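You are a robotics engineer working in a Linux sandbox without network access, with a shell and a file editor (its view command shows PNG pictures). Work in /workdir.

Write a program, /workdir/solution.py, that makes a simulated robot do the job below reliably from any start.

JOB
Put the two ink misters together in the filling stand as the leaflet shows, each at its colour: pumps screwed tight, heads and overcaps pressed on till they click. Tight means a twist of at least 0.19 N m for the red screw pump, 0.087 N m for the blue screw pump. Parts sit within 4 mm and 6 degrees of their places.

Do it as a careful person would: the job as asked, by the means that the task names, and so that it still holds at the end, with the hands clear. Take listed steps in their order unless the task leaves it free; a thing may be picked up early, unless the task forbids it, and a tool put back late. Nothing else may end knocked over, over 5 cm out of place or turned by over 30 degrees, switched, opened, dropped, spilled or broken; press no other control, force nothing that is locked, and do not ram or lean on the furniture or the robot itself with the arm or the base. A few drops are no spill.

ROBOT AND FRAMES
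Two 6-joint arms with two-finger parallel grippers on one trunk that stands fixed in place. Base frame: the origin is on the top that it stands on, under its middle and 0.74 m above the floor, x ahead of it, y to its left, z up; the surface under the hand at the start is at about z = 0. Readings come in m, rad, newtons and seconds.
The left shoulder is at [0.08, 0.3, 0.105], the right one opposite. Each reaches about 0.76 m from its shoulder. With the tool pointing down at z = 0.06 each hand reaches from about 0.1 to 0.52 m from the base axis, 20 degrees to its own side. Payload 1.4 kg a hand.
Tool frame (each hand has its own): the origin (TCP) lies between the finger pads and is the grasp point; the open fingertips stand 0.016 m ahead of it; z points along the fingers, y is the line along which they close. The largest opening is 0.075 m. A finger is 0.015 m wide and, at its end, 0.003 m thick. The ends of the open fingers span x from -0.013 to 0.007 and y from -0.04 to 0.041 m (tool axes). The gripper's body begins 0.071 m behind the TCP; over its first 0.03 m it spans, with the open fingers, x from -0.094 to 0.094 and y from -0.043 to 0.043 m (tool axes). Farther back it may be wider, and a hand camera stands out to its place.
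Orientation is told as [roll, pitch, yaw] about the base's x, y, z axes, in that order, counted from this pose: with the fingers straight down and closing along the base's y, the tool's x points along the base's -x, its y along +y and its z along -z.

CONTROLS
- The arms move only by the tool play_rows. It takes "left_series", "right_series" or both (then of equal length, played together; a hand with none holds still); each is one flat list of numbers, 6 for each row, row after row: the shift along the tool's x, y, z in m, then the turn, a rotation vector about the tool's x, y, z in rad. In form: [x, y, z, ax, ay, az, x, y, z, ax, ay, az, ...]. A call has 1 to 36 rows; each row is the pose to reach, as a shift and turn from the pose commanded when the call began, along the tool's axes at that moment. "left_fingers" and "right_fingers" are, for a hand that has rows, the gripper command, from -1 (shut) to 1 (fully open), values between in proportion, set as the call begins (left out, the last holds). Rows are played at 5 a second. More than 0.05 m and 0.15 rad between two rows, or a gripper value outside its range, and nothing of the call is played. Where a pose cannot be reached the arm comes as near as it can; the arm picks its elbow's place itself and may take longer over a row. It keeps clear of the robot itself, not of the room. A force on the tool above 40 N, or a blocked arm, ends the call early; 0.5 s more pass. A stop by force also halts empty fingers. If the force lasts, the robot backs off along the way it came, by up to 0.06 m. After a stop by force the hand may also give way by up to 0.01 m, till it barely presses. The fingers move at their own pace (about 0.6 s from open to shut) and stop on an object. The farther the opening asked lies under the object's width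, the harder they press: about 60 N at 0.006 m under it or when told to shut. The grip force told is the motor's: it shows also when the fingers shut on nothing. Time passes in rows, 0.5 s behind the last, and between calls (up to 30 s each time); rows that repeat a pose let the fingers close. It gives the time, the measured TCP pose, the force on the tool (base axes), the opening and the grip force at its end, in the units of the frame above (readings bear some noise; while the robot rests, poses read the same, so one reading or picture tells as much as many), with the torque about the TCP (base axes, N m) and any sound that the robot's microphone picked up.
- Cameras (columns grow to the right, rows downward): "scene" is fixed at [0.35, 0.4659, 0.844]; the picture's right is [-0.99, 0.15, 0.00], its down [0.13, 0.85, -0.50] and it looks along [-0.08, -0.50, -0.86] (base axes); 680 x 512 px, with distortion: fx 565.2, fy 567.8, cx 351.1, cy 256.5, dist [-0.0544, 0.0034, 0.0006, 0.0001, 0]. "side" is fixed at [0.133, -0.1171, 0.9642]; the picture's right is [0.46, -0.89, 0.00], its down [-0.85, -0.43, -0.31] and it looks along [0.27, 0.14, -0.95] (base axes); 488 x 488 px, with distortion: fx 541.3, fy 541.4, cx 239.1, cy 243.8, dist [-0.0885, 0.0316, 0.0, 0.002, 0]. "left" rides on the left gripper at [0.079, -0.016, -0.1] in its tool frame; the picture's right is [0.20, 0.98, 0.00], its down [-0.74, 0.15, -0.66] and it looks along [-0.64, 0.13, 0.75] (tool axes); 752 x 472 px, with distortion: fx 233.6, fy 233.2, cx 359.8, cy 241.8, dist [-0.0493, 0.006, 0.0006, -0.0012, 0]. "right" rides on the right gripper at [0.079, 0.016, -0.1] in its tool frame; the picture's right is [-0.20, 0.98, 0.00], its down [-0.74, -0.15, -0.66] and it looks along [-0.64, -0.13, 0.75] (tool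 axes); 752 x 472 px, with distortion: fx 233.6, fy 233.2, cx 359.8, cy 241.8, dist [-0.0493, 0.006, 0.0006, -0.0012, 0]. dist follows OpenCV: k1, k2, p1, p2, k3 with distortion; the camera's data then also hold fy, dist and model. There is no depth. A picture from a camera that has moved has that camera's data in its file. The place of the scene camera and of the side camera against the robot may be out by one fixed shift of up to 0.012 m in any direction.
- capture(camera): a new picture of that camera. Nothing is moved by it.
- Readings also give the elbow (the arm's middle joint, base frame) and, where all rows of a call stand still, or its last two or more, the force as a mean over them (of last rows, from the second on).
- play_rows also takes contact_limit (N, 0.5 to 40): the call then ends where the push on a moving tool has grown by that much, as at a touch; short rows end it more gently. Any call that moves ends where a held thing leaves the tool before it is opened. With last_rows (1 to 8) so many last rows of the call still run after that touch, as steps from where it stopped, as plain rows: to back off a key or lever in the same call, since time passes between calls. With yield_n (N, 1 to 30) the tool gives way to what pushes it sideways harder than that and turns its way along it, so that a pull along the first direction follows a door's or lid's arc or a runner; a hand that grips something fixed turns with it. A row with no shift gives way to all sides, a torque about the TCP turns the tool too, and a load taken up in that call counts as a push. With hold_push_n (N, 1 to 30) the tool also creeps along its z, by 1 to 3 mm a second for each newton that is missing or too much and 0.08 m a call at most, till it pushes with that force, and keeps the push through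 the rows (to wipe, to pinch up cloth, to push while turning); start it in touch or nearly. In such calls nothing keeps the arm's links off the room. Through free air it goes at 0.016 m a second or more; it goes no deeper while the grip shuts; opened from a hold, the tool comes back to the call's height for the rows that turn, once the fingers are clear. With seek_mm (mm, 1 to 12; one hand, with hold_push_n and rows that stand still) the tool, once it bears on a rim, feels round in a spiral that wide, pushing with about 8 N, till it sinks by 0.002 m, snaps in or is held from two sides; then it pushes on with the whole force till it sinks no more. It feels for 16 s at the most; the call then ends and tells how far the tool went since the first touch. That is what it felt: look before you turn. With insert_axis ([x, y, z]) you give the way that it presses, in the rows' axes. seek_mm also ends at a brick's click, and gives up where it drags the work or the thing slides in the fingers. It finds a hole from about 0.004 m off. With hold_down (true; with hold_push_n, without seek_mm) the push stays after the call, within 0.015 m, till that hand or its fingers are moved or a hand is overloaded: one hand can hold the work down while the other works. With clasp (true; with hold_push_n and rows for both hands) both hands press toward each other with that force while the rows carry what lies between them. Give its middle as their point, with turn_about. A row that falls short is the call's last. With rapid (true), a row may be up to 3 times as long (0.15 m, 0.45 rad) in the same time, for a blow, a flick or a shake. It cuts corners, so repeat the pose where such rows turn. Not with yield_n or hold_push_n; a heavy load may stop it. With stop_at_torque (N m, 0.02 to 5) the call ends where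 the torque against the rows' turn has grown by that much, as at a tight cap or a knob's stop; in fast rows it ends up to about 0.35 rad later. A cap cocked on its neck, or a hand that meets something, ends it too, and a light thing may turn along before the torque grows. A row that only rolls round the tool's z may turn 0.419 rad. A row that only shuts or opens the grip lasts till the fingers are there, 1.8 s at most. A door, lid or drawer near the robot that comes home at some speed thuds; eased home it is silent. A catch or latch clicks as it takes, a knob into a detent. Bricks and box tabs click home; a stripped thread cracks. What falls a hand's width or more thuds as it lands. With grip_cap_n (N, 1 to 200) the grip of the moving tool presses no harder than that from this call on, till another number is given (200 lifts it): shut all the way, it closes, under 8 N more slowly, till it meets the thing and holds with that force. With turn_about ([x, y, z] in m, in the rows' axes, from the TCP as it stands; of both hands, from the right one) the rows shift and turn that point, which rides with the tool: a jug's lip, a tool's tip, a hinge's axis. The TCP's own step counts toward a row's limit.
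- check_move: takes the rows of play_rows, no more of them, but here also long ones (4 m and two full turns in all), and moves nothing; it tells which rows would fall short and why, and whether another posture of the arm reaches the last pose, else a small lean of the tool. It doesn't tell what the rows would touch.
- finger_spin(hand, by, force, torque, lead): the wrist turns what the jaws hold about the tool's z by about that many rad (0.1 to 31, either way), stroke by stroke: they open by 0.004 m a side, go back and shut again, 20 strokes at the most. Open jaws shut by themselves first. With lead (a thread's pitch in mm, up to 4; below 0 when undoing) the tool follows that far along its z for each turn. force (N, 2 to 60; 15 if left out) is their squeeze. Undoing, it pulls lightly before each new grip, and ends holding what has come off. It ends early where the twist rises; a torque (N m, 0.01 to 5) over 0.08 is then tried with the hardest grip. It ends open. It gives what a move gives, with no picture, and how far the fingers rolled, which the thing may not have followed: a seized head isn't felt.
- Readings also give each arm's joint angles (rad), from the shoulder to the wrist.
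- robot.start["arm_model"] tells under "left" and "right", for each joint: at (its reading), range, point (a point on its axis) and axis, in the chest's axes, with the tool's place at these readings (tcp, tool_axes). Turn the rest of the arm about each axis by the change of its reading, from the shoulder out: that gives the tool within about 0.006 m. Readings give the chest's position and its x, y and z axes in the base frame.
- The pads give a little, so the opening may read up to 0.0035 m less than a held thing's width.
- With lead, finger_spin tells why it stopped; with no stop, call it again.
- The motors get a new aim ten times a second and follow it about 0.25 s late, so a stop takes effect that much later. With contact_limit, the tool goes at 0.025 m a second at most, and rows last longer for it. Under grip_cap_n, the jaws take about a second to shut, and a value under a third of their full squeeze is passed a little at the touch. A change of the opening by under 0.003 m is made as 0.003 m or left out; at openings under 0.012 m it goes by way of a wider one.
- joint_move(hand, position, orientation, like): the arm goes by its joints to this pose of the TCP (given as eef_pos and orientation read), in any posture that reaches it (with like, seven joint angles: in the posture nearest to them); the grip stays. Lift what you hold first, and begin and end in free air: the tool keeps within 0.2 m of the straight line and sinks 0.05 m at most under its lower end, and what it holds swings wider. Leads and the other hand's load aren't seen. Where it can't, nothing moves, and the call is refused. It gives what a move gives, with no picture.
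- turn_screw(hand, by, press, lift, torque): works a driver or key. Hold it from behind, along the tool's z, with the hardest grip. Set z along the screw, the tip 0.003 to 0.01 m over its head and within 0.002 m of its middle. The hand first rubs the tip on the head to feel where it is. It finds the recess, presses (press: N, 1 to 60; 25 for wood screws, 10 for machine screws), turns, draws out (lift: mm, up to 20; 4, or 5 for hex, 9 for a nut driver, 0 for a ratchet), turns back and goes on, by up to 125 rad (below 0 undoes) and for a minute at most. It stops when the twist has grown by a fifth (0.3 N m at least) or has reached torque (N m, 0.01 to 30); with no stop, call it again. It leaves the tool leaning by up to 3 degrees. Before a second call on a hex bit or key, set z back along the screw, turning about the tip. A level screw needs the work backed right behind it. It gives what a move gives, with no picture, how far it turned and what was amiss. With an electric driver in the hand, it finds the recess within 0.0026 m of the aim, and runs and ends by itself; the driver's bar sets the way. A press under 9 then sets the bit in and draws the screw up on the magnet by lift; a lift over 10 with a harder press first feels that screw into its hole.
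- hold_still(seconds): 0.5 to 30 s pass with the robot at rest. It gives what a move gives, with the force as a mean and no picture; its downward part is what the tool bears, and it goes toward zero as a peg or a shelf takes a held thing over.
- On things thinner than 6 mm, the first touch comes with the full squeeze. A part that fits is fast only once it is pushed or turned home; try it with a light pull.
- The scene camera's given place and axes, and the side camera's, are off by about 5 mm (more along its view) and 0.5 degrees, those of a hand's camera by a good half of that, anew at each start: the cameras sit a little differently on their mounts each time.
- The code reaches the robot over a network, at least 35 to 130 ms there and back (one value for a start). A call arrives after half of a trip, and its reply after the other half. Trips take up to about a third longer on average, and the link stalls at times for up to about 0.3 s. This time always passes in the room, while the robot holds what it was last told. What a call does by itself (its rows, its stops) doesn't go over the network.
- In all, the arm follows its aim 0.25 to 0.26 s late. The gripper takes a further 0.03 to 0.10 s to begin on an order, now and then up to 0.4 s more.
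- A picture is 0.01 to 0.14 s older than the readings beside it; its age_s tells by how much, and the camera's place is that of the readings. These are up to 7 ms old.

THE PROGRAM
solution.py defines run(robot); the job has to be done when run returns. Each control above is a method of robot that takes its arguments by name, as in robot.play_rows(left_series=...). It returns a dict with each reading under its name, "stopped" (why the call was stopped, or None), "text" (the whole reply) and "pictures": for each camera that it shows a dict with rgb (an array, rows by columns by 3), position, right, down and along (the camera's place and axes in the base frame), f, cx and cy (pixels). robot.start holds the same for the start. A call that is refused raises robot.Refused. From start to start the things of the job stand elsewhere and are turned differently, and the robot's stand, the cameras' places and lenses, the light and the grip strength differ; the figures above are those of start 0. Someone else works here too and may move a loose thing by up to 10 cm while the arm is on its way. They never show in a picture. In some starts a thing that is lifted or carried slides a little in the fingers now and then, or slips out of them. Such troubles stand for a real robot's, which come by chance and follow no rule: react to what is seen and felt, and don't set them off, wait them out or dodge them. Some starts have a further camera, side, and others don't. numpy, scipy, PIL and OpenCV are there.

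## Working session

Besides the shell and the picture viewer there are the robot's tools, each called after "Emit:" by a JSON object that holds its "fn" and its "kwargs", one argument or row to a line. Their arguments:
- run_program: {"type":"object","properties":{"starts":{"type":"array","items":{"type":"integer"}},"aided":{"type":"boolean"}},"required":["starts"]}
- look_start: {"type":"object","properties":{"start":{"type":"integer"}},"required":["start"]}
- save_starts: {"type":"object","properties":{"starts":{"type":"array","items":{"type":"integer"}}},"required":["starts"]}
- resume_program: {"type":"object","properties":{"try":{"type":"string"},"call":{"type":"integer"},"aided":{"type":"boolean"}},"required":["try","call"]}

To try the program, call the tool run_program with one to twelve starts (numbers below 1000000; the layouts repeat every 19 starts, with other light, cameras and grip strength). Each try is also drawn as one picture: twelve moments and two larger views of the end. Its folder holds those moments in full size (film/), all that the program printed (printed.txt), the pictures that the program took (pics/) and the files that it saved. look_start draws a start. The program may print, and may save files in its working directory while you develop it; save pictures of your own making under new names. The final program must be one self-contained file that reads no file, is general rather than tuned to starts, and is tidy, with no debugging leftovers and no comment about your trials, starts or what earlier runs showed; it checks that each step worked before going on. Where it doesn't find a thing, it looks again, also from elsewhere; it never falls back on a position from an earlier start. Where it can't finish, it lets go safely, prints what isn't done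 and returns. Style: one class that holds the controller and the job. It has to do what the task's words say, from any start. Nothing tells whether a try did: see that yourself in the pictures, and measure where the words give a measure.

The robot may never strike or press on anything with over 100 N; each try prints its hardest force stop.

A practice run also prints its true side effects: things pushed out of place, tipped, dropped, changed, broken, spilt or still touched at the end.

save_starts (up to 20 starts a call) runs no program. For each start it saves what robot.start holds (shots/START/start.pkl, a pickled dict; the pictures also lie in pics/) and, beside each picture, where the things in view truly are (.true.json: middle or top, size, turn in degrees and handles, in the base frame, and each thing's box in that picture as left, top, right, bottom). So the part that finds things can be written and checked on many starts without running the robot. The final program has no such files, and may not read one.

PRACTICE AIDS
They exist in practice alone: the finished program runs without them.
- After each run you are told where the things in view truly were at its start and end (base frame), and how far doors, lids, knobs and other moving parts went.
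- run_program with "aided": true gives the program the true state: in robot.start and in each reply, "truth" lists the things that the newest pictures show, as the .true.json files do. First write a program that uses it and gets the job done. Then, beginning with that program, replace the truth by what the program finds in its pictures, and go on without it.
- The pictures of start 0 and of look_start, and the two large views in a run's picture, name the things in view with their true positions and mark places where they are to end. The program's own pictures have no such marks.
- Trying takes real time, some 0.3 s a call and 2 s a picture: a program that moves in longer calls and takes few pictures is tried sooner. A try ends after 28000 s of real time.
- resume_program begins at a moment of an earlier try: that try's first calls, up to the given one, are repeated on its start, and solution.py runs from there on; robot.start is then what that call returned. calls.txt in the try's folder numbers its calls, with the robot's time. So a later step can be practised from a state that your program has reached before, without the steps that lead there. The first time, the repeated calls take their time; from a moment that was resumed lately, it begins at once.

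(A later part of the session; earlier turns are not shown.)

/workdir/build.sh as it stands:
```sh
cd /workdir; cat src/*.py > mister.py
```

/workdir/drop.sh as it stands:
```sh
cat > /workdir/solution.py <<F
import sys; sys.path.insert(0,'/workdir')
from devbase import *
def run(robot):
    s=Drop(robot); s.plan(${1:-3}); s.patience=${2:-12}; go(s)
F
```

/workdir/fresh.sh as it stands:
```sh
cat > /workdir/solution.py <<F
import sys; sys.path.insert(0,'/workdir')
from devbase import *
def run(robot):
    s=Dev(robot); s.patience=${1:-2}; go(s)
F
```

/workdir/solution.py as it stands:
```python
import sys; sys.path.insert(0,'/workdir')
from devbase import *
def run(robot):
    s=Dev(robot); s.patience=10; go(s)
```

```bash
cd /workdir && cat devbase.py; sh build.sh; sh fresh.sh 10
```

```text
import sys,pickle,time,os,traceback,functools
sys.path.insert(0,'/workdir')
import mister as M
from mister import *
np.set_printoptions(precision=1,suppress=True,linewidth=220)
KNOWN=('time_s','chest','taken','truth','head pan')+tuple(h+'_'+k for h in HANDS for k in ('eef','ori','force','mo','op','grip','joint','elb','mean'))+('left joints allow','right joints allow')
KIND={'stand':'stand','bottle':'bottle','pump':'pump','head':'head','overcap':'cap','rack':'rack'}
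MID={'stand':15,'bottle':43,'pump':-16.5,'head':6.5,'cap':15.5,'rack':37}
def fmt(x):
    if isinstance(x,Record) and hasattr(x,'kind'): return name_of(x).replace(' ','_')
    if isinstance(x,Record): return '.'
    if isinstance(x,np.ndarray): return '.' if x.size>3 else str(x*1000)
    if isinstance(x,float): return '%.4g'%x
    return str(x)[:60]
class Saver(pickle.Pickler):
    def persistent_id(s,o):
        if isinstance(o,np.ndarray) and o.dtype==np.uint8 and o.ndim==3: return s.ids.get(id(o))
class Loader(pickle.Unpickler):
    def persistent_load(s,pid):
        im=np.load(pid[0]+'.npy'); return blur(im,0.7) if pid[1] else im
def load(path): return Loader(open(path,'rb')).load()
class Dev(M.Misters):
    patience=2
    def __init__(s,robot):
        s.f=open('log.txt','w'); s.n=0; s.depth=0; s.tr={}; s.errs=[]; s.t0=time.time()
        super().__init__(robot)
    def say(s,*a): print(' '*s.depth+' '.join(str(x) for x in a),file=s.f,flush=True)
    def call(s,name,**k):
        s.n+=1
        try: r=super().call(name,**k)
        except RuntimeError: s.n-=0; raise
        for t in r.get('truth') or []: s.tr[t['name']]=t
        extra=[l for l in r['text'].split('\n') if not l.startswith(KNOWN)]
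        if extra or r['stopped']: s.say('[%d %s]'%(s.n,name),r['stopped'],str(extra)[:300])
        return r
    def look(s,h,*a,**k):
        v=super().look(h,*a,**k); v.n=s.n; v.path=os.path.abspath('ck/%d'%s.n); os.makedirs('ck',exist_ok=True); np.save(v.path,v.rgb); v.truth=s.now.get('truth')
        s.say('look #%d call %d'%(v.number,s.n),h,'' if v.slack<1 else 'UNGAUGED',[name_of(t) for t in s.things.values() if t.missed==v.number] or '')
        s.dump('v%d.pkl'%v.number,dict(view=v,things=s.things,room=s.room,held=s.held))
        return v
    def dump(s,name,d):
        os.makedirs('ck',exist_ok=True); p=Saver(open('ck/'+name,'wb')); p.ids={}
        for v in s.views:
            if hasattr(v,'path'): p.ids[id(v.rgb)]=(v.path,0); p.ids[id(v.smooth)]=(v.path,1)
        p.dump(d)
    def checkpoint(s):
        d={k:v for k,v in vars(s).items() if k not in ('robot','f')}; d['now']=dict(d['now'],pictures=None); s.dump('s%d.pkl'%s.n,d)
    def true(s,th):
        """true foot and axis in the job's frame"""
        def get(th):
            for n,t in s.tr.items():
                if KIND.get(n.split()[-1])==th.kind and (th.colour is None or n.startswith(th.colour)): return t
        t,st=get(th),s.things.get(('stand',None))
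        if not t or st is None or st.t is None or not get(st): return ''
        w=(st.t-get(st)['centre'])*[1,1,0]; ax=(about(2,np.radians(t['yaw']))@about(1,np.radians(t['tilt'])))[:,2]
        return 'TRUE %s t%s y%.0f'%((np.array(t['centre'])+w-ax*MID[th.kind]/1000)*1000,t['tilt'],t['yaw'])
    def where(s,th): return '%s %s t%.1f %s'%(name_of(th),th.t*1000,np.degrees(np.arccos(np.clip(th.r[2,2],-1,1))),s.true(th))
    def st(s,h):
        p,r=s.pose(h); return 'p %s l%.0f F %s Mz %s op %.1f g%.0f'%(p*1000,np.degrees(np.arccos(-r[2,2])),np.array(s.now[h+'_force']),s.now[h+'_moment'][2],s.now[h+'_opening']*1000,s.now[h+'_grip_force'])
    def survey(s):
        if not s.views: super().survey()
    def advance(s):
        s.checkpoint(); s.say('== CK %d t=%.0f real %.0f'%(s.n,s.now['time_s'],time.time()-s.t0),name_of(min([p for p in s.undone() if p.kind==s.undone()[0].kind],key=lambda p:p.put_off)))
        try: super().advance()
        except RuntimeError as e: s.say('!! ',e); s.errs.append('%d:%s'%(s.n,e)); assert len(s.errs)<s.patience,'patience'; raise
    def check_hold(s,view):
        h=s.held; t0,r0,seen=h.t,h.r,h.seen; del FITS[:]; super().check_hold(view)
        s.say('hold',*(['SLID',(h.t-t0)*1000,np.degrees(turn_of(h.r@r0.T))] if np.linalg.norm(h.t-t0)>0.001 or np.linalg.norm(turn_of(h.r@r0.T))>0.02 else []),'sup',' '.join('%.2f'%f.support for f in FITS),'/%d'%FITS[0].expected,s.where(carried(h,*view.tool)))
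    def follow(s,th,view):
        t0=th.t; del FITS[:]
        try: super().follow(th,view)
        finally: s.say('follow d',(th.t-t0)*1000,'sup',' '.join('%.2f'%f.support for f in FITS),s.where(th))
    def inspect(s,h,th):
        try: super().inspect(h,th)
        finally: s.say('inspect sup %.2f/%d'%(FITS[-1].support,FITS[-1].expected),s.where(th),s.rel(th))
    def rel(s,th):
        if th.kind!='pump' or not s.tr: return ''
        y=(s.tr[th.colour+' screw pump']['yaw']-s.tr[th.colour+' spray bottle']['yaw'])%360; y0=vars(th).setdefault('y0',y)
        return 'REL %d'%((y-y0+180)%360-180)
    def find(s,th):
        super().find(th); s.say('found',s.where(th))
    def place(s,h,goal,*a):
        n=s.n; super().place(h,goal,*a); s.say('place',s.n-n,'calls err',(s.pose(h)[0]-true_chain(s.arms[h],goal)[0])*1000)
    def glide(s,h,p,r,*a,**k):
        super().glide(h,p,r,*a,**k); s.say('glide',s.n,'err',(s.pose(h)[0]-p)*1000,s.st(h))
FITS=[]
_fit=M.fit_thing
def fit_thing(*a,**k):
    f=_fit(*a,**k); FITS.append(f); del FITS[:-8]; return f
M.fit_thing=fit_thing
def traced(name,state):
    base=getattr(M.Misters,name)
    def f(s,*a,**k):
        if not state: s.say(name,*map(fmt,a))
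        s.depth+=1
        try: r=base(s,*a,**k)
        finally: s.depth-=1
        if state: s.say(name,s.n,*map(fmt,a),*([] if r is None else ['->',fmt(r)]),s.st(a[0]))
        return r
    setattr(Dev,name,f)
for n in 'nudge pick put set_aside aim enter press_home screw tell_ends look_at sweep recover release'.split():
    if hasattr(M.Misters,n): traced(n,0)
for n in 'grip swing push fly stroke'.split(): traced(n,1)
def resume(robot,run,n,cls=Dev):
    s=cls.__new__(cls); s.robot=robot; s.f=open('log.txt','w'); vars(s).update(load('/workdir/runs/%s/ck/s%d.pkl'%(run,n))); s.depth=0; s.t0=time.time(); s.errs=[]
    for th in list(s.things.values())+s.room:
        if not (th.kind=='bottle'): th.pieces=SHAPES[th.kind]
        if not hasattr(th,'tried'): th.tried=th.troubles; th.put_off=0; th.clicked=th is s.current and s.clicked
    vars(s).pop('undone',None); vars(s).setdefault('sweeps',1)
    return s
def go(s):
    try: s.work()
    except Exception: traceback.print_exc(file=s.f); print(traceback.format_exc()[-300:])
    s.checkpoint(); print('calls',s.n,'t %.0f'%s.now['time_s'],'; '.join(s.errs)[:400])
import re,random
class Drop(Dev):
    """opens the fingers on the way, to practise what follows a slip"""
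    def plan(s,n,kinds=None):
        seed=int(re.search(r'start(\d+)',os.getcwd())[1]); g=random.Random(seed)
        keys=g.sample([k for k in product(PARTS,HOLES) if not kinds or k[0] in kinds],n)
        s.drops={k:(g.choice(['lift','carry','carry']),g.uniform(0.1,1)) for k in keys}; s.phase=None; s.say('DROPS',s.drops)
    def pick(s,part):
        s.phase='lift'
        try: super().pick(part)
        finally: s.phase=None
    def carry(s,stance):
        s.phase='carry'
        try: super().carry(stance)
        finally: s.phase=None
    def play(s,hand,postures,**o):
        key=s.held and (s.held.thing.kind,s.held.thing.colour)
        if key and hand==s.held.hand and not o and key in s.drops and s.drops[key][0]==s.phase:
            ph,f=s.drops.pop(key); f=0.4+0.6*f if ph=='lift' else f
            super().play(hand,postures[:max(1,int(f*len(postures)))])
            s.say('DROP',key,ph,'%.2f'%f,s.st(hand)); s.errs.append('DROP %s %s %s'%(key[1],key[0],ph)); s.patience+=1
            s.grip(hand,s.held.width+0.012); s.grip(hand,0,20); s.arms[hand].adrift=True
            raise RuntimeError('dropped')
        super().play(hand,postures,**o)
```

Emit:
{"fn": "run_program", "kwargs": {
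  "starts": [27,28],
  "aided": true
}}

```text
start 27: the program ran to its end; ended at 1425 s after 537 calls; force stops 0; side effects: none; picture: runs/051_start27/film.png
truly, at the start (base frame, m): filling stand middle [0.378, 0.035, 0.023], turned 136.0 degrees; red spray bottle middle [0.27, -0.188, 0.051], turned 120.0 degrees; blue spray bottle middle [0.389, 0.215, 0.051], turned -108.0 degrees; red screw pump middle [0.411, -0.263, 0.066], turned -89.0 degrees; red spray head middle [0.317, -0.119, 0.015], turned -94.0 degrees; red overcap middle [0.326, 0.211, 0.024], turned -90.0 degrees; blue screw pump middle [0.414, -0.196, 0.066], turned -90.0 degrees; blue spray head middle [0.355, 0.156, 0.015], turned -60.0 degrees; blue overcap middle [0.463, -0.085, 0.02], turned 86.0 degrees; pump rack middle [0.414, -0.229, 0.045], turned -90.0 degrees; mister project board middle [0.345, 0.011, 0.004], turned -90.0 degrees; mister leaflet middle [0.625, 0.0, 0.133], turned -90.0 degrees
truly, at the end (base frame, m): filling stand middle [0.378, 0.035, 0.023], turned 135.0 degrees; red spray bottle middle [0.404, -0.001, 0.055], turned -59.0 degrees; blue spray bottle middle [0.342, 0.06, 0.055], turned 41.0 degrees; red screw pump middle [0.404, -0.001, 0.072], turned 140.0 degrees; red spray head middle [0.404, -0.001, 0.121], turned -143.0 degrees; red overcap middle [0.404, -0.001, 0.12], turned -62.0 degrees; blue screw pump middle [0.342, 0.06, 0.072], turned 123.0 degrees; blue spray head middle [0.342, 0.06, 0.121], turned -117.0 degrees; blue overcap middle [0.342, 0.06, 0.12], turned -174.0 degrees; pump rack middle [0.414, -0.229, 0.045], turned -90.0 degrees; mister project board middle [0.345, 0.011, 0.004], turned -90.0 degrees
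Both misters are put together.
calls 537 t 1425

start 28: the program ran to its end; ended at 1466 s after 524 calls; force stops 0; side effects: none; picture: runs/051_start28/film.png
truly, at the start (base frame, m): filling stand middle [0.313, 0.097, 0.023], turned -91.0 degrees; red spray bottle middle [0.391, 0.104, 0.051], turned 129.0 degrees; blue spray bottle middle [0.307, 0.303, 0.051], turned -154.0 degrees; red screw pump middle [0.407, -0.179, 0.066], turned -91.0 degrees; red spray head middle [0.363, -0.009, 0.015], turned 111.0 degrees; red overcap middle [0.37, 0.279, 0.021], turned 38.0 degrees; blue screw pump middle [0.408, -0.113, 0.066], turned -91.0 degrees; blue spray head middle [0.378, 0.162, 0.015], turned 37.0 degrees; blue overcap middle [0.439, 0.02, 0.021], turned 102.0 degrees; pump rack middle [0.408, -0.146, 0.045], turned -91.0 degrees; mister project board middle [0.343, 0.096, 0.004], turned -91.0 degrees; mister leaflet middle [0.625, 0.1, 0.133], turned -90.0 degrees; folded teal t-shirt middle [0.326, -0.704, 0.01], turned -91.0 degrees; folded teal t-shirt middle [0.321, -0.709, 0.03], turned -89.0 degrees
truly, at the end (base frame, m): filling stand middle [0.313, 0.097, 0.023], turned -92.0 degrees; red spray bottle middle [0.323, 0.142, 0.055], turned -44.0 degrees; blue spray bottle middle [0.321, 0.051, 0.055], turned -9.0 degrees; red screw pump middle [0.323, 0.142, 0.072], turned 152.0 degrees; red overcap middle [0.323, 0.142, 0.12], turned -180.0 degrees; blue screw pump middle [0.321, 0.051, 0.072], turned 116.0 degrees; blue overcap middle [0.321, 0.051, 0.12], turned -161.0 degrees; pump rack middle [0.408, -0.146, 0.045], turned -91.0 degrees; mister project board middle [0.343, 0.096, 0.004], turned -91.0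 degrees; folded teal t-shirt middle [0.321, -0.709, 0.03], turned -89.0 degrees; folded teal t-shirt middle [0.326, -0.704, 0.01], turned -91.0 degrees; mister leaflet middle [0.625, 0.1, 0.133], turned -90.0 degrees
Both misters are put together.
calls 524 t 1466 137:the red bottle isn't seen where it was
```

```bash
cd /workdir && ls runs | tail -5 && sh drop.sh 3 10 && cat solution.py && cat src/10_head.py src/20_view.py
```

```text
050_start35
050_start36
050_start37
051_start27
051_start28
import sys; sys.path.insert(0,'/workdir')
from devbase import *
def run(robot):
    s=Drop(robot); s.plan(3); s.patience=10; go(s)
"""Puts the two ink misters together in the filling stand."""
from contextlib import suppress
from itertools import product
from types import SimpleNamespace as Record

import cv2
import numpy as np
from scipy.spatial import ConvexHull

HANDS = ("left", "right")
JOINTS = [0, 1, 3, 4, 5, 6]
UP = np.array([0.0, 0.0, 1.0])
DOWN = np.diag([-1.0, 1.0, -1.0])
MAT_Z = 0.008
GRID = 0.02

# The parts in the leaflet's order: their size, where and how hard they are gripped (height on the part, depth in the
# fingers), how far they are lifted, and the height of their foot when they are home.
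PARTS = {
    "bottle": Record(width=0.034, length=0.086, height=0.058, depth=0.004, force=20, lift=0.055, seat=0.012),
    "pump": Record(width=0.027, length=0.030, height=0.0115, depth=0.009, force=18, lift=0.085, seat=0.089),
    "head": Record(width=0.014, length=0.013, height=0.0075, depth=0.0125, force=30, lift=0.03, seat=0.114),
    "cap": Record(width=0.0255, length=0.031, height=0.017, depth=0.008, force=12, lift=0.045, seat=0.104),
}
SMALL = ("head", "cap")
# The open ends of the small parts: radii inside the hollow and on its rim (shares of the width), and how dark it is.
HOLLOWS = {"head": ((0.03, 0.08), 0.33, 0.42), "cap": ((0.1, 0.22, 0.33), 0.45, 0.32)}
HOLES = {"red": np.array([-0.045, 0.008, 0.004]), "blue": np.array([0.045, 0.008, 0.004])}
HOOKS = {"red": np.array([-0.033, 0, 0]), "blue": np.array([0.033, 0, 0])}
STAND_Z, RACK_Z, NECK_Z, STEP_Z, STEM_Z, HEAD_Z = 0.038, 0.082, 0.098, 0.111, 0.119, 0.127
# What has to clear a rim on the way in: the height on the part, the rim's height, how closely it is aimed, how deep it
# is led, with what push, and how far below the rim it is then.
ENTRIES = {"bottle": [(0, STAND_Z, 0.0006, 0.008, 0, 0.003)],
           "pump": [(-0.063, NECK_Z, 0.0015, 0.009, 0, 0.002), (0, NECK_Z, 0.0006, 0.005, 7, 0.0017)],
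           "head": [(0, STEM_Z, 0.0004, 0.008, 0, 0.0017)],
           "cap": [(0, HEAD_Z, 0.0012, 0.007, 0, 0.002), (0, STEP_Z, 0.0006, 0.008, 0, 0.0017)]}
THREAD = 0.006
GRIP_Z = 0.105
WRIST_FRICTION = 0.11
TIGHT = {"red": 0.19, "blue": 0.087}

# The joints: stiffness (N m / rad), friction as the lag that it causes, and a shaking that frees them of it (rad).
STIFFNESS = np.array([80.0, 80.0, 80.0, 10.0, 10.0, 10.0])
FRICTION = np.array([0.006, 0.014, 0.017, 0.015, 0.015, 0.013])
SHAKE = (np.linspace(1, 0.15, 26) * (-1) ** np.arange(26))[:, None] * [0.022, 0.05, -0.054, 0.05, 0.048, 0.044]
LINK_MASSES = (1.24, 0.85, 0.46, 0.35, 0.6)
WRIST = np.array([-0.044, 0.0, -0.165])

# Errors of an arm: base shift and turn, joint zeros, sag, backlash, gear ratio, camera shift and turn.
ERROR_MEAN = np.r_[0, 0, -0.002, 0, -0.012, 0, np.zeros(6), 0, 0.001, 0.0006, 0.0055, 0.004, 0,
                   -0.003, -0.0008, -0.0005, -0.0004, -0.0018, -0.0012, np.zeros(12)]
ERROR_SPREAD = np.r_[0.02, 0.02, 0.005, 0.005, 0.008, 0.3, 0.006, 0.006, 0.006, 0.03, 0.03, 0.03,
                     1e-5, 0.0005, 0.0005, 0.002, 0.002, 1e-5, [0.0006] * 6, [0.004] * 6,
                     [0.003] * 3, [0.005] * 3]
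SURVEY = ((0.28, 0.32, 0.165, -0.3, 0.05, 0), (0.25, 0.3, 0.17, 0.6, 0.1, 0), (0.22, 0.27, 0.17, -0.7, 0.1, -0.3),
          (0.22, 0.17, 0.165, -0.3, 0.05, -0.5), (0.3, 0.16, 0.175, -1.2, 0.25, -0.9), (0.38, 0.22, 0.165, -1.5, 0.2, 0.3),
          (0.36, 0.3, 0.17, -0.8, 0.3, -0.6), (0.26, 0.36, 0.165, -0.6, 0.05, 0))
POSE_NOISE = np.diag([0.0005, 0.0005, 0.0003, 0.0012, 0.001, 0.0015]) ** 2


# ---------------------------------------------------------------- geometry

def unit(v):
    v = np.asarray(v, float)
    return v / np.maximum(np.linalg.norm(v, axis=-1, keepdims=True), 1e-12)


def turn(w):
    """Rotation matrices of rotation vectors."""
    w = np.asarray(w, float)
    angle = np.linalg.norm(w, axis=-1)[..., None, None]
    k = np.cross(np.eye(3), unit(w)[..., None, :])
    return np.eye(3) + np.sin(angle) * k + (1 - np.cos(angle)) * (k @ k)


def turn_of(r):
    """Rotation vectors of rotation matrices."""
    v = np.stack([r[..., 2, 1] - r[..., 1, 2], r[..., 0, 2] - r[..., 2, 0], r[..., 1, 0] - r[..., 0, 1]], -1) / 2
    angle = np.arctan2(np.linalg.norm(v, axis=-1), (np.trace(r, axis1=-2, axis2=-1) - 1) / 2)
    return unit(v) * angle[..., None]


def inverse(r):
    return np.swapaxes(r, -1, -2)


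def apply(r, v):
    return (r @ np.asarray(v, float)[..., None])[..., 0]


def about(axis, angle):
    return turn(np.asarray(angle, float)[..., None] * np.eye(3)[axis])


def nearest_rotation(m):
    u, _, vt = np.linalg.svd(m)
    return u @ vt


def righting(axis):
    """The least turn that sets an axis upright."""
    return turn(unit(np.cross(axis, UP)) * np.arccos(np.clip(axis[2], -1, 1)))


def wrap(x, period):
    return (x + period / 2) % period - period / 2


# ---------------------------------------------------------------- arms

def make_arm(start, hand):
    model = start["arm_model"][hand]
    chest, axes = np.array(start["chest position"]), nearest_rotation(np.array(start["chest axes"]).T)
    return Record(at=np.array(model["at"])[JOINTS], limits=np.array(model["range"])[JOINTS],
                  points=np.array(model["point"])[JOINTS] @ axes.T + chest,
                  axes=unit(np.array(model["axis"])[JOINTS] @ axes.T),
                  tcp=axes @ model["tcp"] + chest, tool=axes @ nearest_rotation(np.array(model["tool_axes"]).T),
                  errors=ERROR_MEAN.copy(), spread=np.diag(ERROR_SPREAD ** 2), shots=[])


def chain(arm, q):
    """The tool's place and axes, and a point and the direction of every joint's axis."""
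    steps = turn(arm.axes * (q - arm.at)[..., None])
    r, t = np.eye(3), np.zeros(np.shape(q)[:-1] + (3,))
    points, axes = [], []
    for i in range(6):
        points.append(apply(r, arm.points[i]) + t)
        r = r @ steps[..., i, :, :]
        axes.append(apply(r, arm.axes[i]))
        t = points[-1] - apply(r, arm.points[i])
    return apply(r, arm.tcp) + t, r @ arm.tool, np.stack(points, -2), np.stack(axes, -2)


def jacobian(p, points, axes):
    return inverse(np.concatenate([np.cross(axes, p[..., None, :] - points), axes], -1))


def gravity_torques(arm, q):
    p, r, points, axes = chain(arm, q)
    centres = [(points[..., i, :] + points[..., i + 1, :]) / 2 for i in range(1, 5)]
    centres.append(points[..., 5, :] + 0.04 * r[..., 2])
    torques = np.zeros(np.shape(q))
    for k, (centre, mass) in enumerate(zip(centres, LINK_MASSES)):
        moments = np.cross(centre[..., None, :] - points, -9.81 * mass * UP)
        torques[..., :k + 2] += (moments * axes).sum(-1)[..., :k + 2]
    return torques


def true_chain(arm, q, play=0.0):
    """Like chain, with the arm's calibrated errors; play tells which side of its backlash a joint is on."""
    e = arm.errors
    p, r, points, axes = chain(arm, q + e[6:12] + e[12:18] * gravity_torques(arm, q) + e[18:24] * play
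                               + e[24:30] * (q - arm.at))
    tilt = turn(e[3:6])
    return p @ tilt.T + e[:3], tilt @ r, points @ tilt.T + e[:3], axes @ tilt.T


def solve_joints(arm, p, r, q=None, model=true_chain, rounds=12):
    """Joint angles for tool poses, and how far (rad) they stay inside their limits; below 0 is out of reach."""
    p = np.asarray(p, float)
    shape = np.broadcast_shapes(p.shape[:-1], r.shape[:-2])
    if q is None:
        q = np.broadcast_to(arm.at, shape + (6,)).copy()
        wrist = p + apply(r, WRIST) - arm.points[0]
        rest = arm.points[4] - arm.points[0]
        swing = np.arctan2(wrist[..., 1], wrist[..., 0]) - np.arctan2(rest[1], rest[0])
        spin = inverse(about(2, swing) @ arm.tool) @ r
        q[..., 0] += swing * arm.axes[0, 2]
        q[..., 5] += (np.arctan2(spin[..., 1, 0] - spin[..., 0, 1], spin[..., 0, 0] + spin[..., 1, 1])
                      * (arm.axes[5] @ arm.tool[:, 2]))
    weights = np.array([1, 1, 1, 0.2, 0.2, 0.2])
    for _ in range(rounds):
        p1, r1, points, axes = model(arm, q)
        miss = np.concatenate([p - p1, turn_of(r @ inverse(r1))], -1) * weights
        if np.abs(miss).max() < 1e-5:
            break
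        j = jacobian(p1, points, axes) * weights[:, None]
        step = apply(inverse(j), np.linalg.solve(j @ inverse(j) + 2e-6 * np.eye(6), miss[..., None])[..., 0])
        q = q + step * np.minimum(1, 0.5 / (np.abs(step).max(-1, keepdims=True) + 1e-12))
    room = np.minimum(q - arm.limits[:, 0], arm.limits[:, 1] - q).min(-1)
    return q, np.where(np.linalg.norm(miss, axis=-1) < 3e-4, room, -1.0)


def hand_pose(heading, lean=0.0, lean_heading=None):
    """Tool axes with the camera looking toward heading and the fingers leaning from straight down."""
    heading = np.asarray(heading, float)
    way = heading if lean_heading is None else np.asarray(lean_heading, float)
    axis = np.stack([np.sin(way), -np.cos(way), 0 * way], -1)
    return turn(axis * np.asarray(lean, float)[..., None]) @ about(2, heading) @ DOWN


# ---------------------------------------------------------------- pictures

def make_view(picture):
    lens = np.array([[picture["f"], 0, picture["cx"]], [0, picture.get("fy", picture["f"]), picture["cy"]], [0, 0, 1.0]])
    rgb = np.ascontiguousarray(picture["rgb"])
    return Record(rgb=rgb, smooth=blur(rgb, 0.7), t=np.array(picture["position"], float),
                  r=nearest_rotation(np.array([picture["right"], picture["down"], picture["along"]]).T),
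                  lens=lens, dist=np.array(picture.get("dist", np.zeros(5)), float))


def to_pixels(view, c):
    z = np.maximum(c[..., 2], 1e-3)
    x, y = c[..., 0] / z, c[..., 1] / z
    k1, k2, p1, p2, k3 = view.dist
    s = np.minimum(x * x + y * y, 4.5)
    gain = 1 + s * (k1 + s * (k2 + s * k3))
    u = x * gain + 2 * p1 * x * y + p2 * (s + 2 * np.minimum(x * x, 4.5))
    v = y * gain + 2 * p2 * x * y + p1 * (s + 2 * np.minimum(y * y, 4.5))
    return np.stack([view.lens[0, 0] * u + view.lens[0, 2], view.lens[1, 1] * v + view.lens[1, 2]], -1)


def project(view, points):
    return to_pixels(view, (points - view.t) @ view.r)


def rays(view, pixels):
    """Directions of the lines of sight through pixels."""
    pixels = np.asarray(pixels, float).reshape(-1, 1, 2)
    if not len(pixels):
        return np.zeros((0, 3))
    xy = cv2.undistortPointsIter(pixels, view.lens, view.dist, None, None, (3, 30, 1e-6))[:, 0]
    return unit(np.c_[xy, np.ones(len(xy))]) @ view.r.T


def at_height(view, directions, z):
    return view.t + directions * ((z - view.t[2]) / np.minimum(directions[:, 2], -1e-3))[:, None]


def sample(image, pixels):
    """The image's values at sub-pixel places, zero outside."""
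    flat = np.clip(pixels.reshape(-1, 2), -9, 9999).astype(np.float32)
    padded = np.vstack([flat, np.zeros((1000 - len(flat) % 1000, 2), np.float32)]).reshape(-1, 1000, 2)
    values = cv2.remap(image, padded, None, cv2.INTER_LINEAR, borderMode=cv2.BORDER_CONSTANT)
    return values.reshape(-1, *image.shape[2:])[:len(flat)].reshape(pixels.shape[:-1] + image.shape[2:])


def blur(image, sigma):
    return cv2.GaussianBlur(image, (0, 0), sigma)


def grow(mask, pixels):
    return cv2.dilate(mask.astype(np.uint8), np.ones((2 * pixels + 1,) * 2, np.uint8)) > 0


# ---------------------------------------------------------------- the board's grid as a gauge

def grid_lines(view):
    """The strength of thin bright lines on plain grey ground, and where that ground is."""
    rgb = view.rgb.astype(np.float32)
    tone = np.log(blur(rgb, 1.5) + 4)
    grey = np.log(rgb @ np.float32([0.3, 0.5, 0.2]) + 4)
    smooth = blur(grey, 1.5)
    plain = ((np.abs(tone[..., 0] - tone[..., 1] + 0.03) < 0.16) & (np.abs(tone[..., 2] - tone[..., 1] + 0.04) < 0.2)
             & (tone[..., 1] > 3.3) & (np.hypot(cv2.Sobel(smooth, -1, 1, 0), cv2.Sobel(smooth, -1, 0, 1)) < 0.24))
    plain = (~grow(~plain, 4)).astype(np.float32)
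    plain[:3], plain[-3:], plain[:, :3], plain[:, -3:] = 0, 0, 0, 0
    return (blur(grey, 0.8) - blur(grey, 2.5)) * plain, plain


def search_grid(view, lines, plain, span, yaw_span):
    """Turns and lifts the view till the lines it sees are evenly spaced, then shifts it onto the nearest ones."""
    noise = np.sqrt(blur(lines ** 2, 15) / np.maximum(blur(plain, 15), 0.05))
    directions = rays(view, np.argwhere((lines > 1.6 * noise) & (plain > 0))[:, ::-1])
    directions = directions[np.linalg.norm(at_height(view, directions, MAT_Z) - view.t, axis=1) < 0.4]
    if len(directions) < 200:
        return 0.0
    directions = directions[::len(directions) // 2000 + 1].astype(np.float32)

    def waves(tries):
        d = (about(2, tries[:, 2]) @ turn(tries[:, :3] * [1, 1, 0])).astype(np.float32) @ directions.T
        scale = ((MAT_Z - view.t[2]) * (1 + tries[:, 3]) * 2 * np.pi / GRID).astype(np.float32)
        phase = d[:, :2] / np.minimum(d[:, 2:], -1e-3) * scale[:, None, None]
        return np.cos(phase).mean(2) + 1j * np.sin(phase).mean(2)

    def best_of(tries):
        found = np.concatenate([waves(tries[i:i + 200]) for i in range(0, len(tries), 200)])
        k = np.sqrt(np.abs(found)).sum(1).argmax()
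        return tries[k], found[k]

    tilts, yaws = (np.arange(-np.ceil(s / 0.025), np.ceil(s / 0.025) + 1) * 0.025 for s in (span, yaw_span))
    best, wave = best_of(np.array(np.meshgrid(tilts, tilts, yaws, [-0.04, 0, 0.04])).reshape(4, -1).T)
    for step in (0.012, 0.012, 0.006, 0.006, 0.003):
        best, wave = best_of(best + np.array(np.meshgrid(*[[-step, 0, step]] * 4)).reshape(4, -1).T)
    view.r = about(2, best[2]) @ turn(best[:3] * [1, 1, 0]) @ view.r
    view.t = view.t + np.r_[wrap(-np.angle(wave) * GRID / 2 / np.pi - view.t[:2], GRID), (view.t[2] - MAT_Z) * best[3]]
    return np.abs(wave).min() * np.sqrt(len(directions))


def fit_grid(view, lines, plain, spread):
    """Refines the view's pose on the grid's lines. Returns the information matrix, or None if too few are seen."""
    nodes = np.array(np.meshgrid(np.arange(-19, 20), np.arange(-19, 20), [0])).reshape(3, -1).T
    nodes = (nodes + np.round(view.t / GRID) * [1, 1, 0]) * GRID + MAT_Z * UP
    ways = np.repeat(np.eye(3)[:2], len(nodes), 0)
    middles = np.vstack([nodes, nodes]) + ways * GRID / 2
    seen = ((sample(plain, project(view, middles)) > 0.5) & ((middles - view.t) @ view.r[:, 2] > 0.03)
            & (np.linalg.norm(middles - view.t, axis=1) < 0.45))
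    middles, ways = middles[seen], ways[seen]
    if len(middles) < 12:
        return None
    t0, r0, stiffness = view.t, view.r, np.linalg.inv(spread)
    for reach in (5, 3, 2):
        along = project(view, middles[:, None] + ways[:, None] * np.linspace(-0.009, 0.009, 19)[:, None])
        length = np.linalg.norm(along[:, -1] - along[:, 0], axis=1)
        normals = unit(along[:, -1] - along[:, 0])[:, ::-1] * [-1, 1]
        offsets = np.arange(-reach - 0.5, reach + 0.51, 0.5)
        probes = along[:, :, None] + normals[:, None, None] * offsets[:, None]
        profile = sample(lines, probes).mean(1)
        k = profile[:, 1:-1].argmax(1) + 1
        before, peak, after = (profile[np.arange(len(k)), k + i] for i in (-1, 0, 1))
        found = offsets[k] + np.clip((before - after) / np.minimum(before - 2 * peak + after, -1e-9), -2, 2) / 4
        target = (along[:, 9] * normals).sum(1) + found
        good = (peak > 0.003) & (peak >= before) & (peak >= after) & (length > 7)
        good &= sample(plain, probes).mean((1, 2)) > 0.7
        trust = good * np.clip(peak / 0.012, 0, 1) ** 2 * np.clip(length / 20, 0, 1) / 0.35 ** 2
        for _ in range(4):
            c = (middles - view.t) @ view.r
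            pixels = to_pixels(view, c)
            miss = target - (pixels * normals).sum(1)
            slope = np.stack([((to_pixels(view, c + 1e-5 * e) - pixels) * normals).sum(1) / 1e-5
                              for e in np.eye(3)], 1) @ view.r.T
            j = np.c_[-slope, np.cross(slope, middles - view.t)]
            weights = trust / (1 + (4 * miss / reach) ** 2) ** 2
            information = j.T @ (j * weights[:, None])
            drift = np.r_[view.t - t0, turn_of(view.r @ r0.T)]
            step = np.linalg.solve(information + stiffness, j.T @ (weights * miss) - stiffness @ drift)
            view.t, view.r = view.t + step[:3], turn(step[3:]) @ view.r
    if (good & (np.abs(miss) < 0.6)).sum() < max(12, 0.62 * good.sum()):
        view.t, view.r = t0, r0
        return None
    return information


def camera_pose(arm, shot):
    """Where a hand's camera truly is for the joint readings of a shot, and how that depends on the arm's errors."""
    e = arm.errors
    p, r, points, axes = true_chain(arm, shot.q, shot.play)
    t = p + apply(r, shot.mount_t + e[30:33])
    joints = jacobian(t, points, axes)
    j = np.zeros(np.shape(t)[:-1] + (6, 36))
    j[..., :6] = np.eye(6)
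    j[..., :3, 3:6] = -np.cross(np.eye(3), (t - e[:3])[..., None, :])
    for k, factor in enumerate((np.ones(6), gravity_torques(arm, shot.q), shot.play, shot.q - arm.at)):
        j[..., 6 * k + 6:6 * k + 12] = joints * factor[..., None, :]
    j[..., :3, 30:33] = j[..., 3:, 33:] = r
    return t, r @ turn(e[33:]) @ shot.mount_r, j


def calibrate(arm, rounds=3):
    """Fits the arm's errors to all its shots. The frame of the job is that of the board's grid."""
    shots = Record(**{key: np.array([vars(shot)[key] for shot in arm.shots]) for key in vars(arm.shots[0])})
    weights = np.linalg.inv(np.linalg.inv(shots.information + np.eye(6)) + POSE_NOISE)
    for _ in range(rounds):
        t, r, j = camera_pose(arm, shots)
        miss = np.c_[shots.t - t, turn_of(shots.r @ inverse(r))]
        trust = weights / (1 + (miss * apply(weights, miss)).sum(1) / 40)[:, None, None]
        arm.spread = np.linalg.inv((inverse(j) @ trust @ j).sum(0) + np.diag(ERROR_SPREAD ** -2))
        arm.errors = arm.errors + arm.spread @ (apply(inverse(j) @ trust, miss).sum(0)
                                                - (arm.errors - ERROR_MEAN) / ERROR_SPREAD ** 2)


def gauge(view, spread):
    """Sets the view's pose by the grid, given its covariance. Returns the information matrix, or None."""
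    t, r, doubt = view.t, view.r, np.sqrt(np.diag(spread))
    lines, plain = grid_lines(view)
    information = fit_grid(view, lines, plain, spread) if doubt[:3].max() < 0.003 else None
    if information is None and search_grid(view, lines, plain, 2.5 * doubt[3:5].max(), min(2.5 * doubt[5], 0.78)) > 6:
        information = fit_grid(view, lines, plain, spread + 25 * POSE_NOISE)
    if information is not None:
        miss = np.r_[view.t - t, turn_of(view.r @ r.T)]
        if miss @ np.linalg.solve(spread + np.linalg.inv(information + np.eye(6)), miss) < 40:
            return information
    view.t, view.r = t, r
    return None
```

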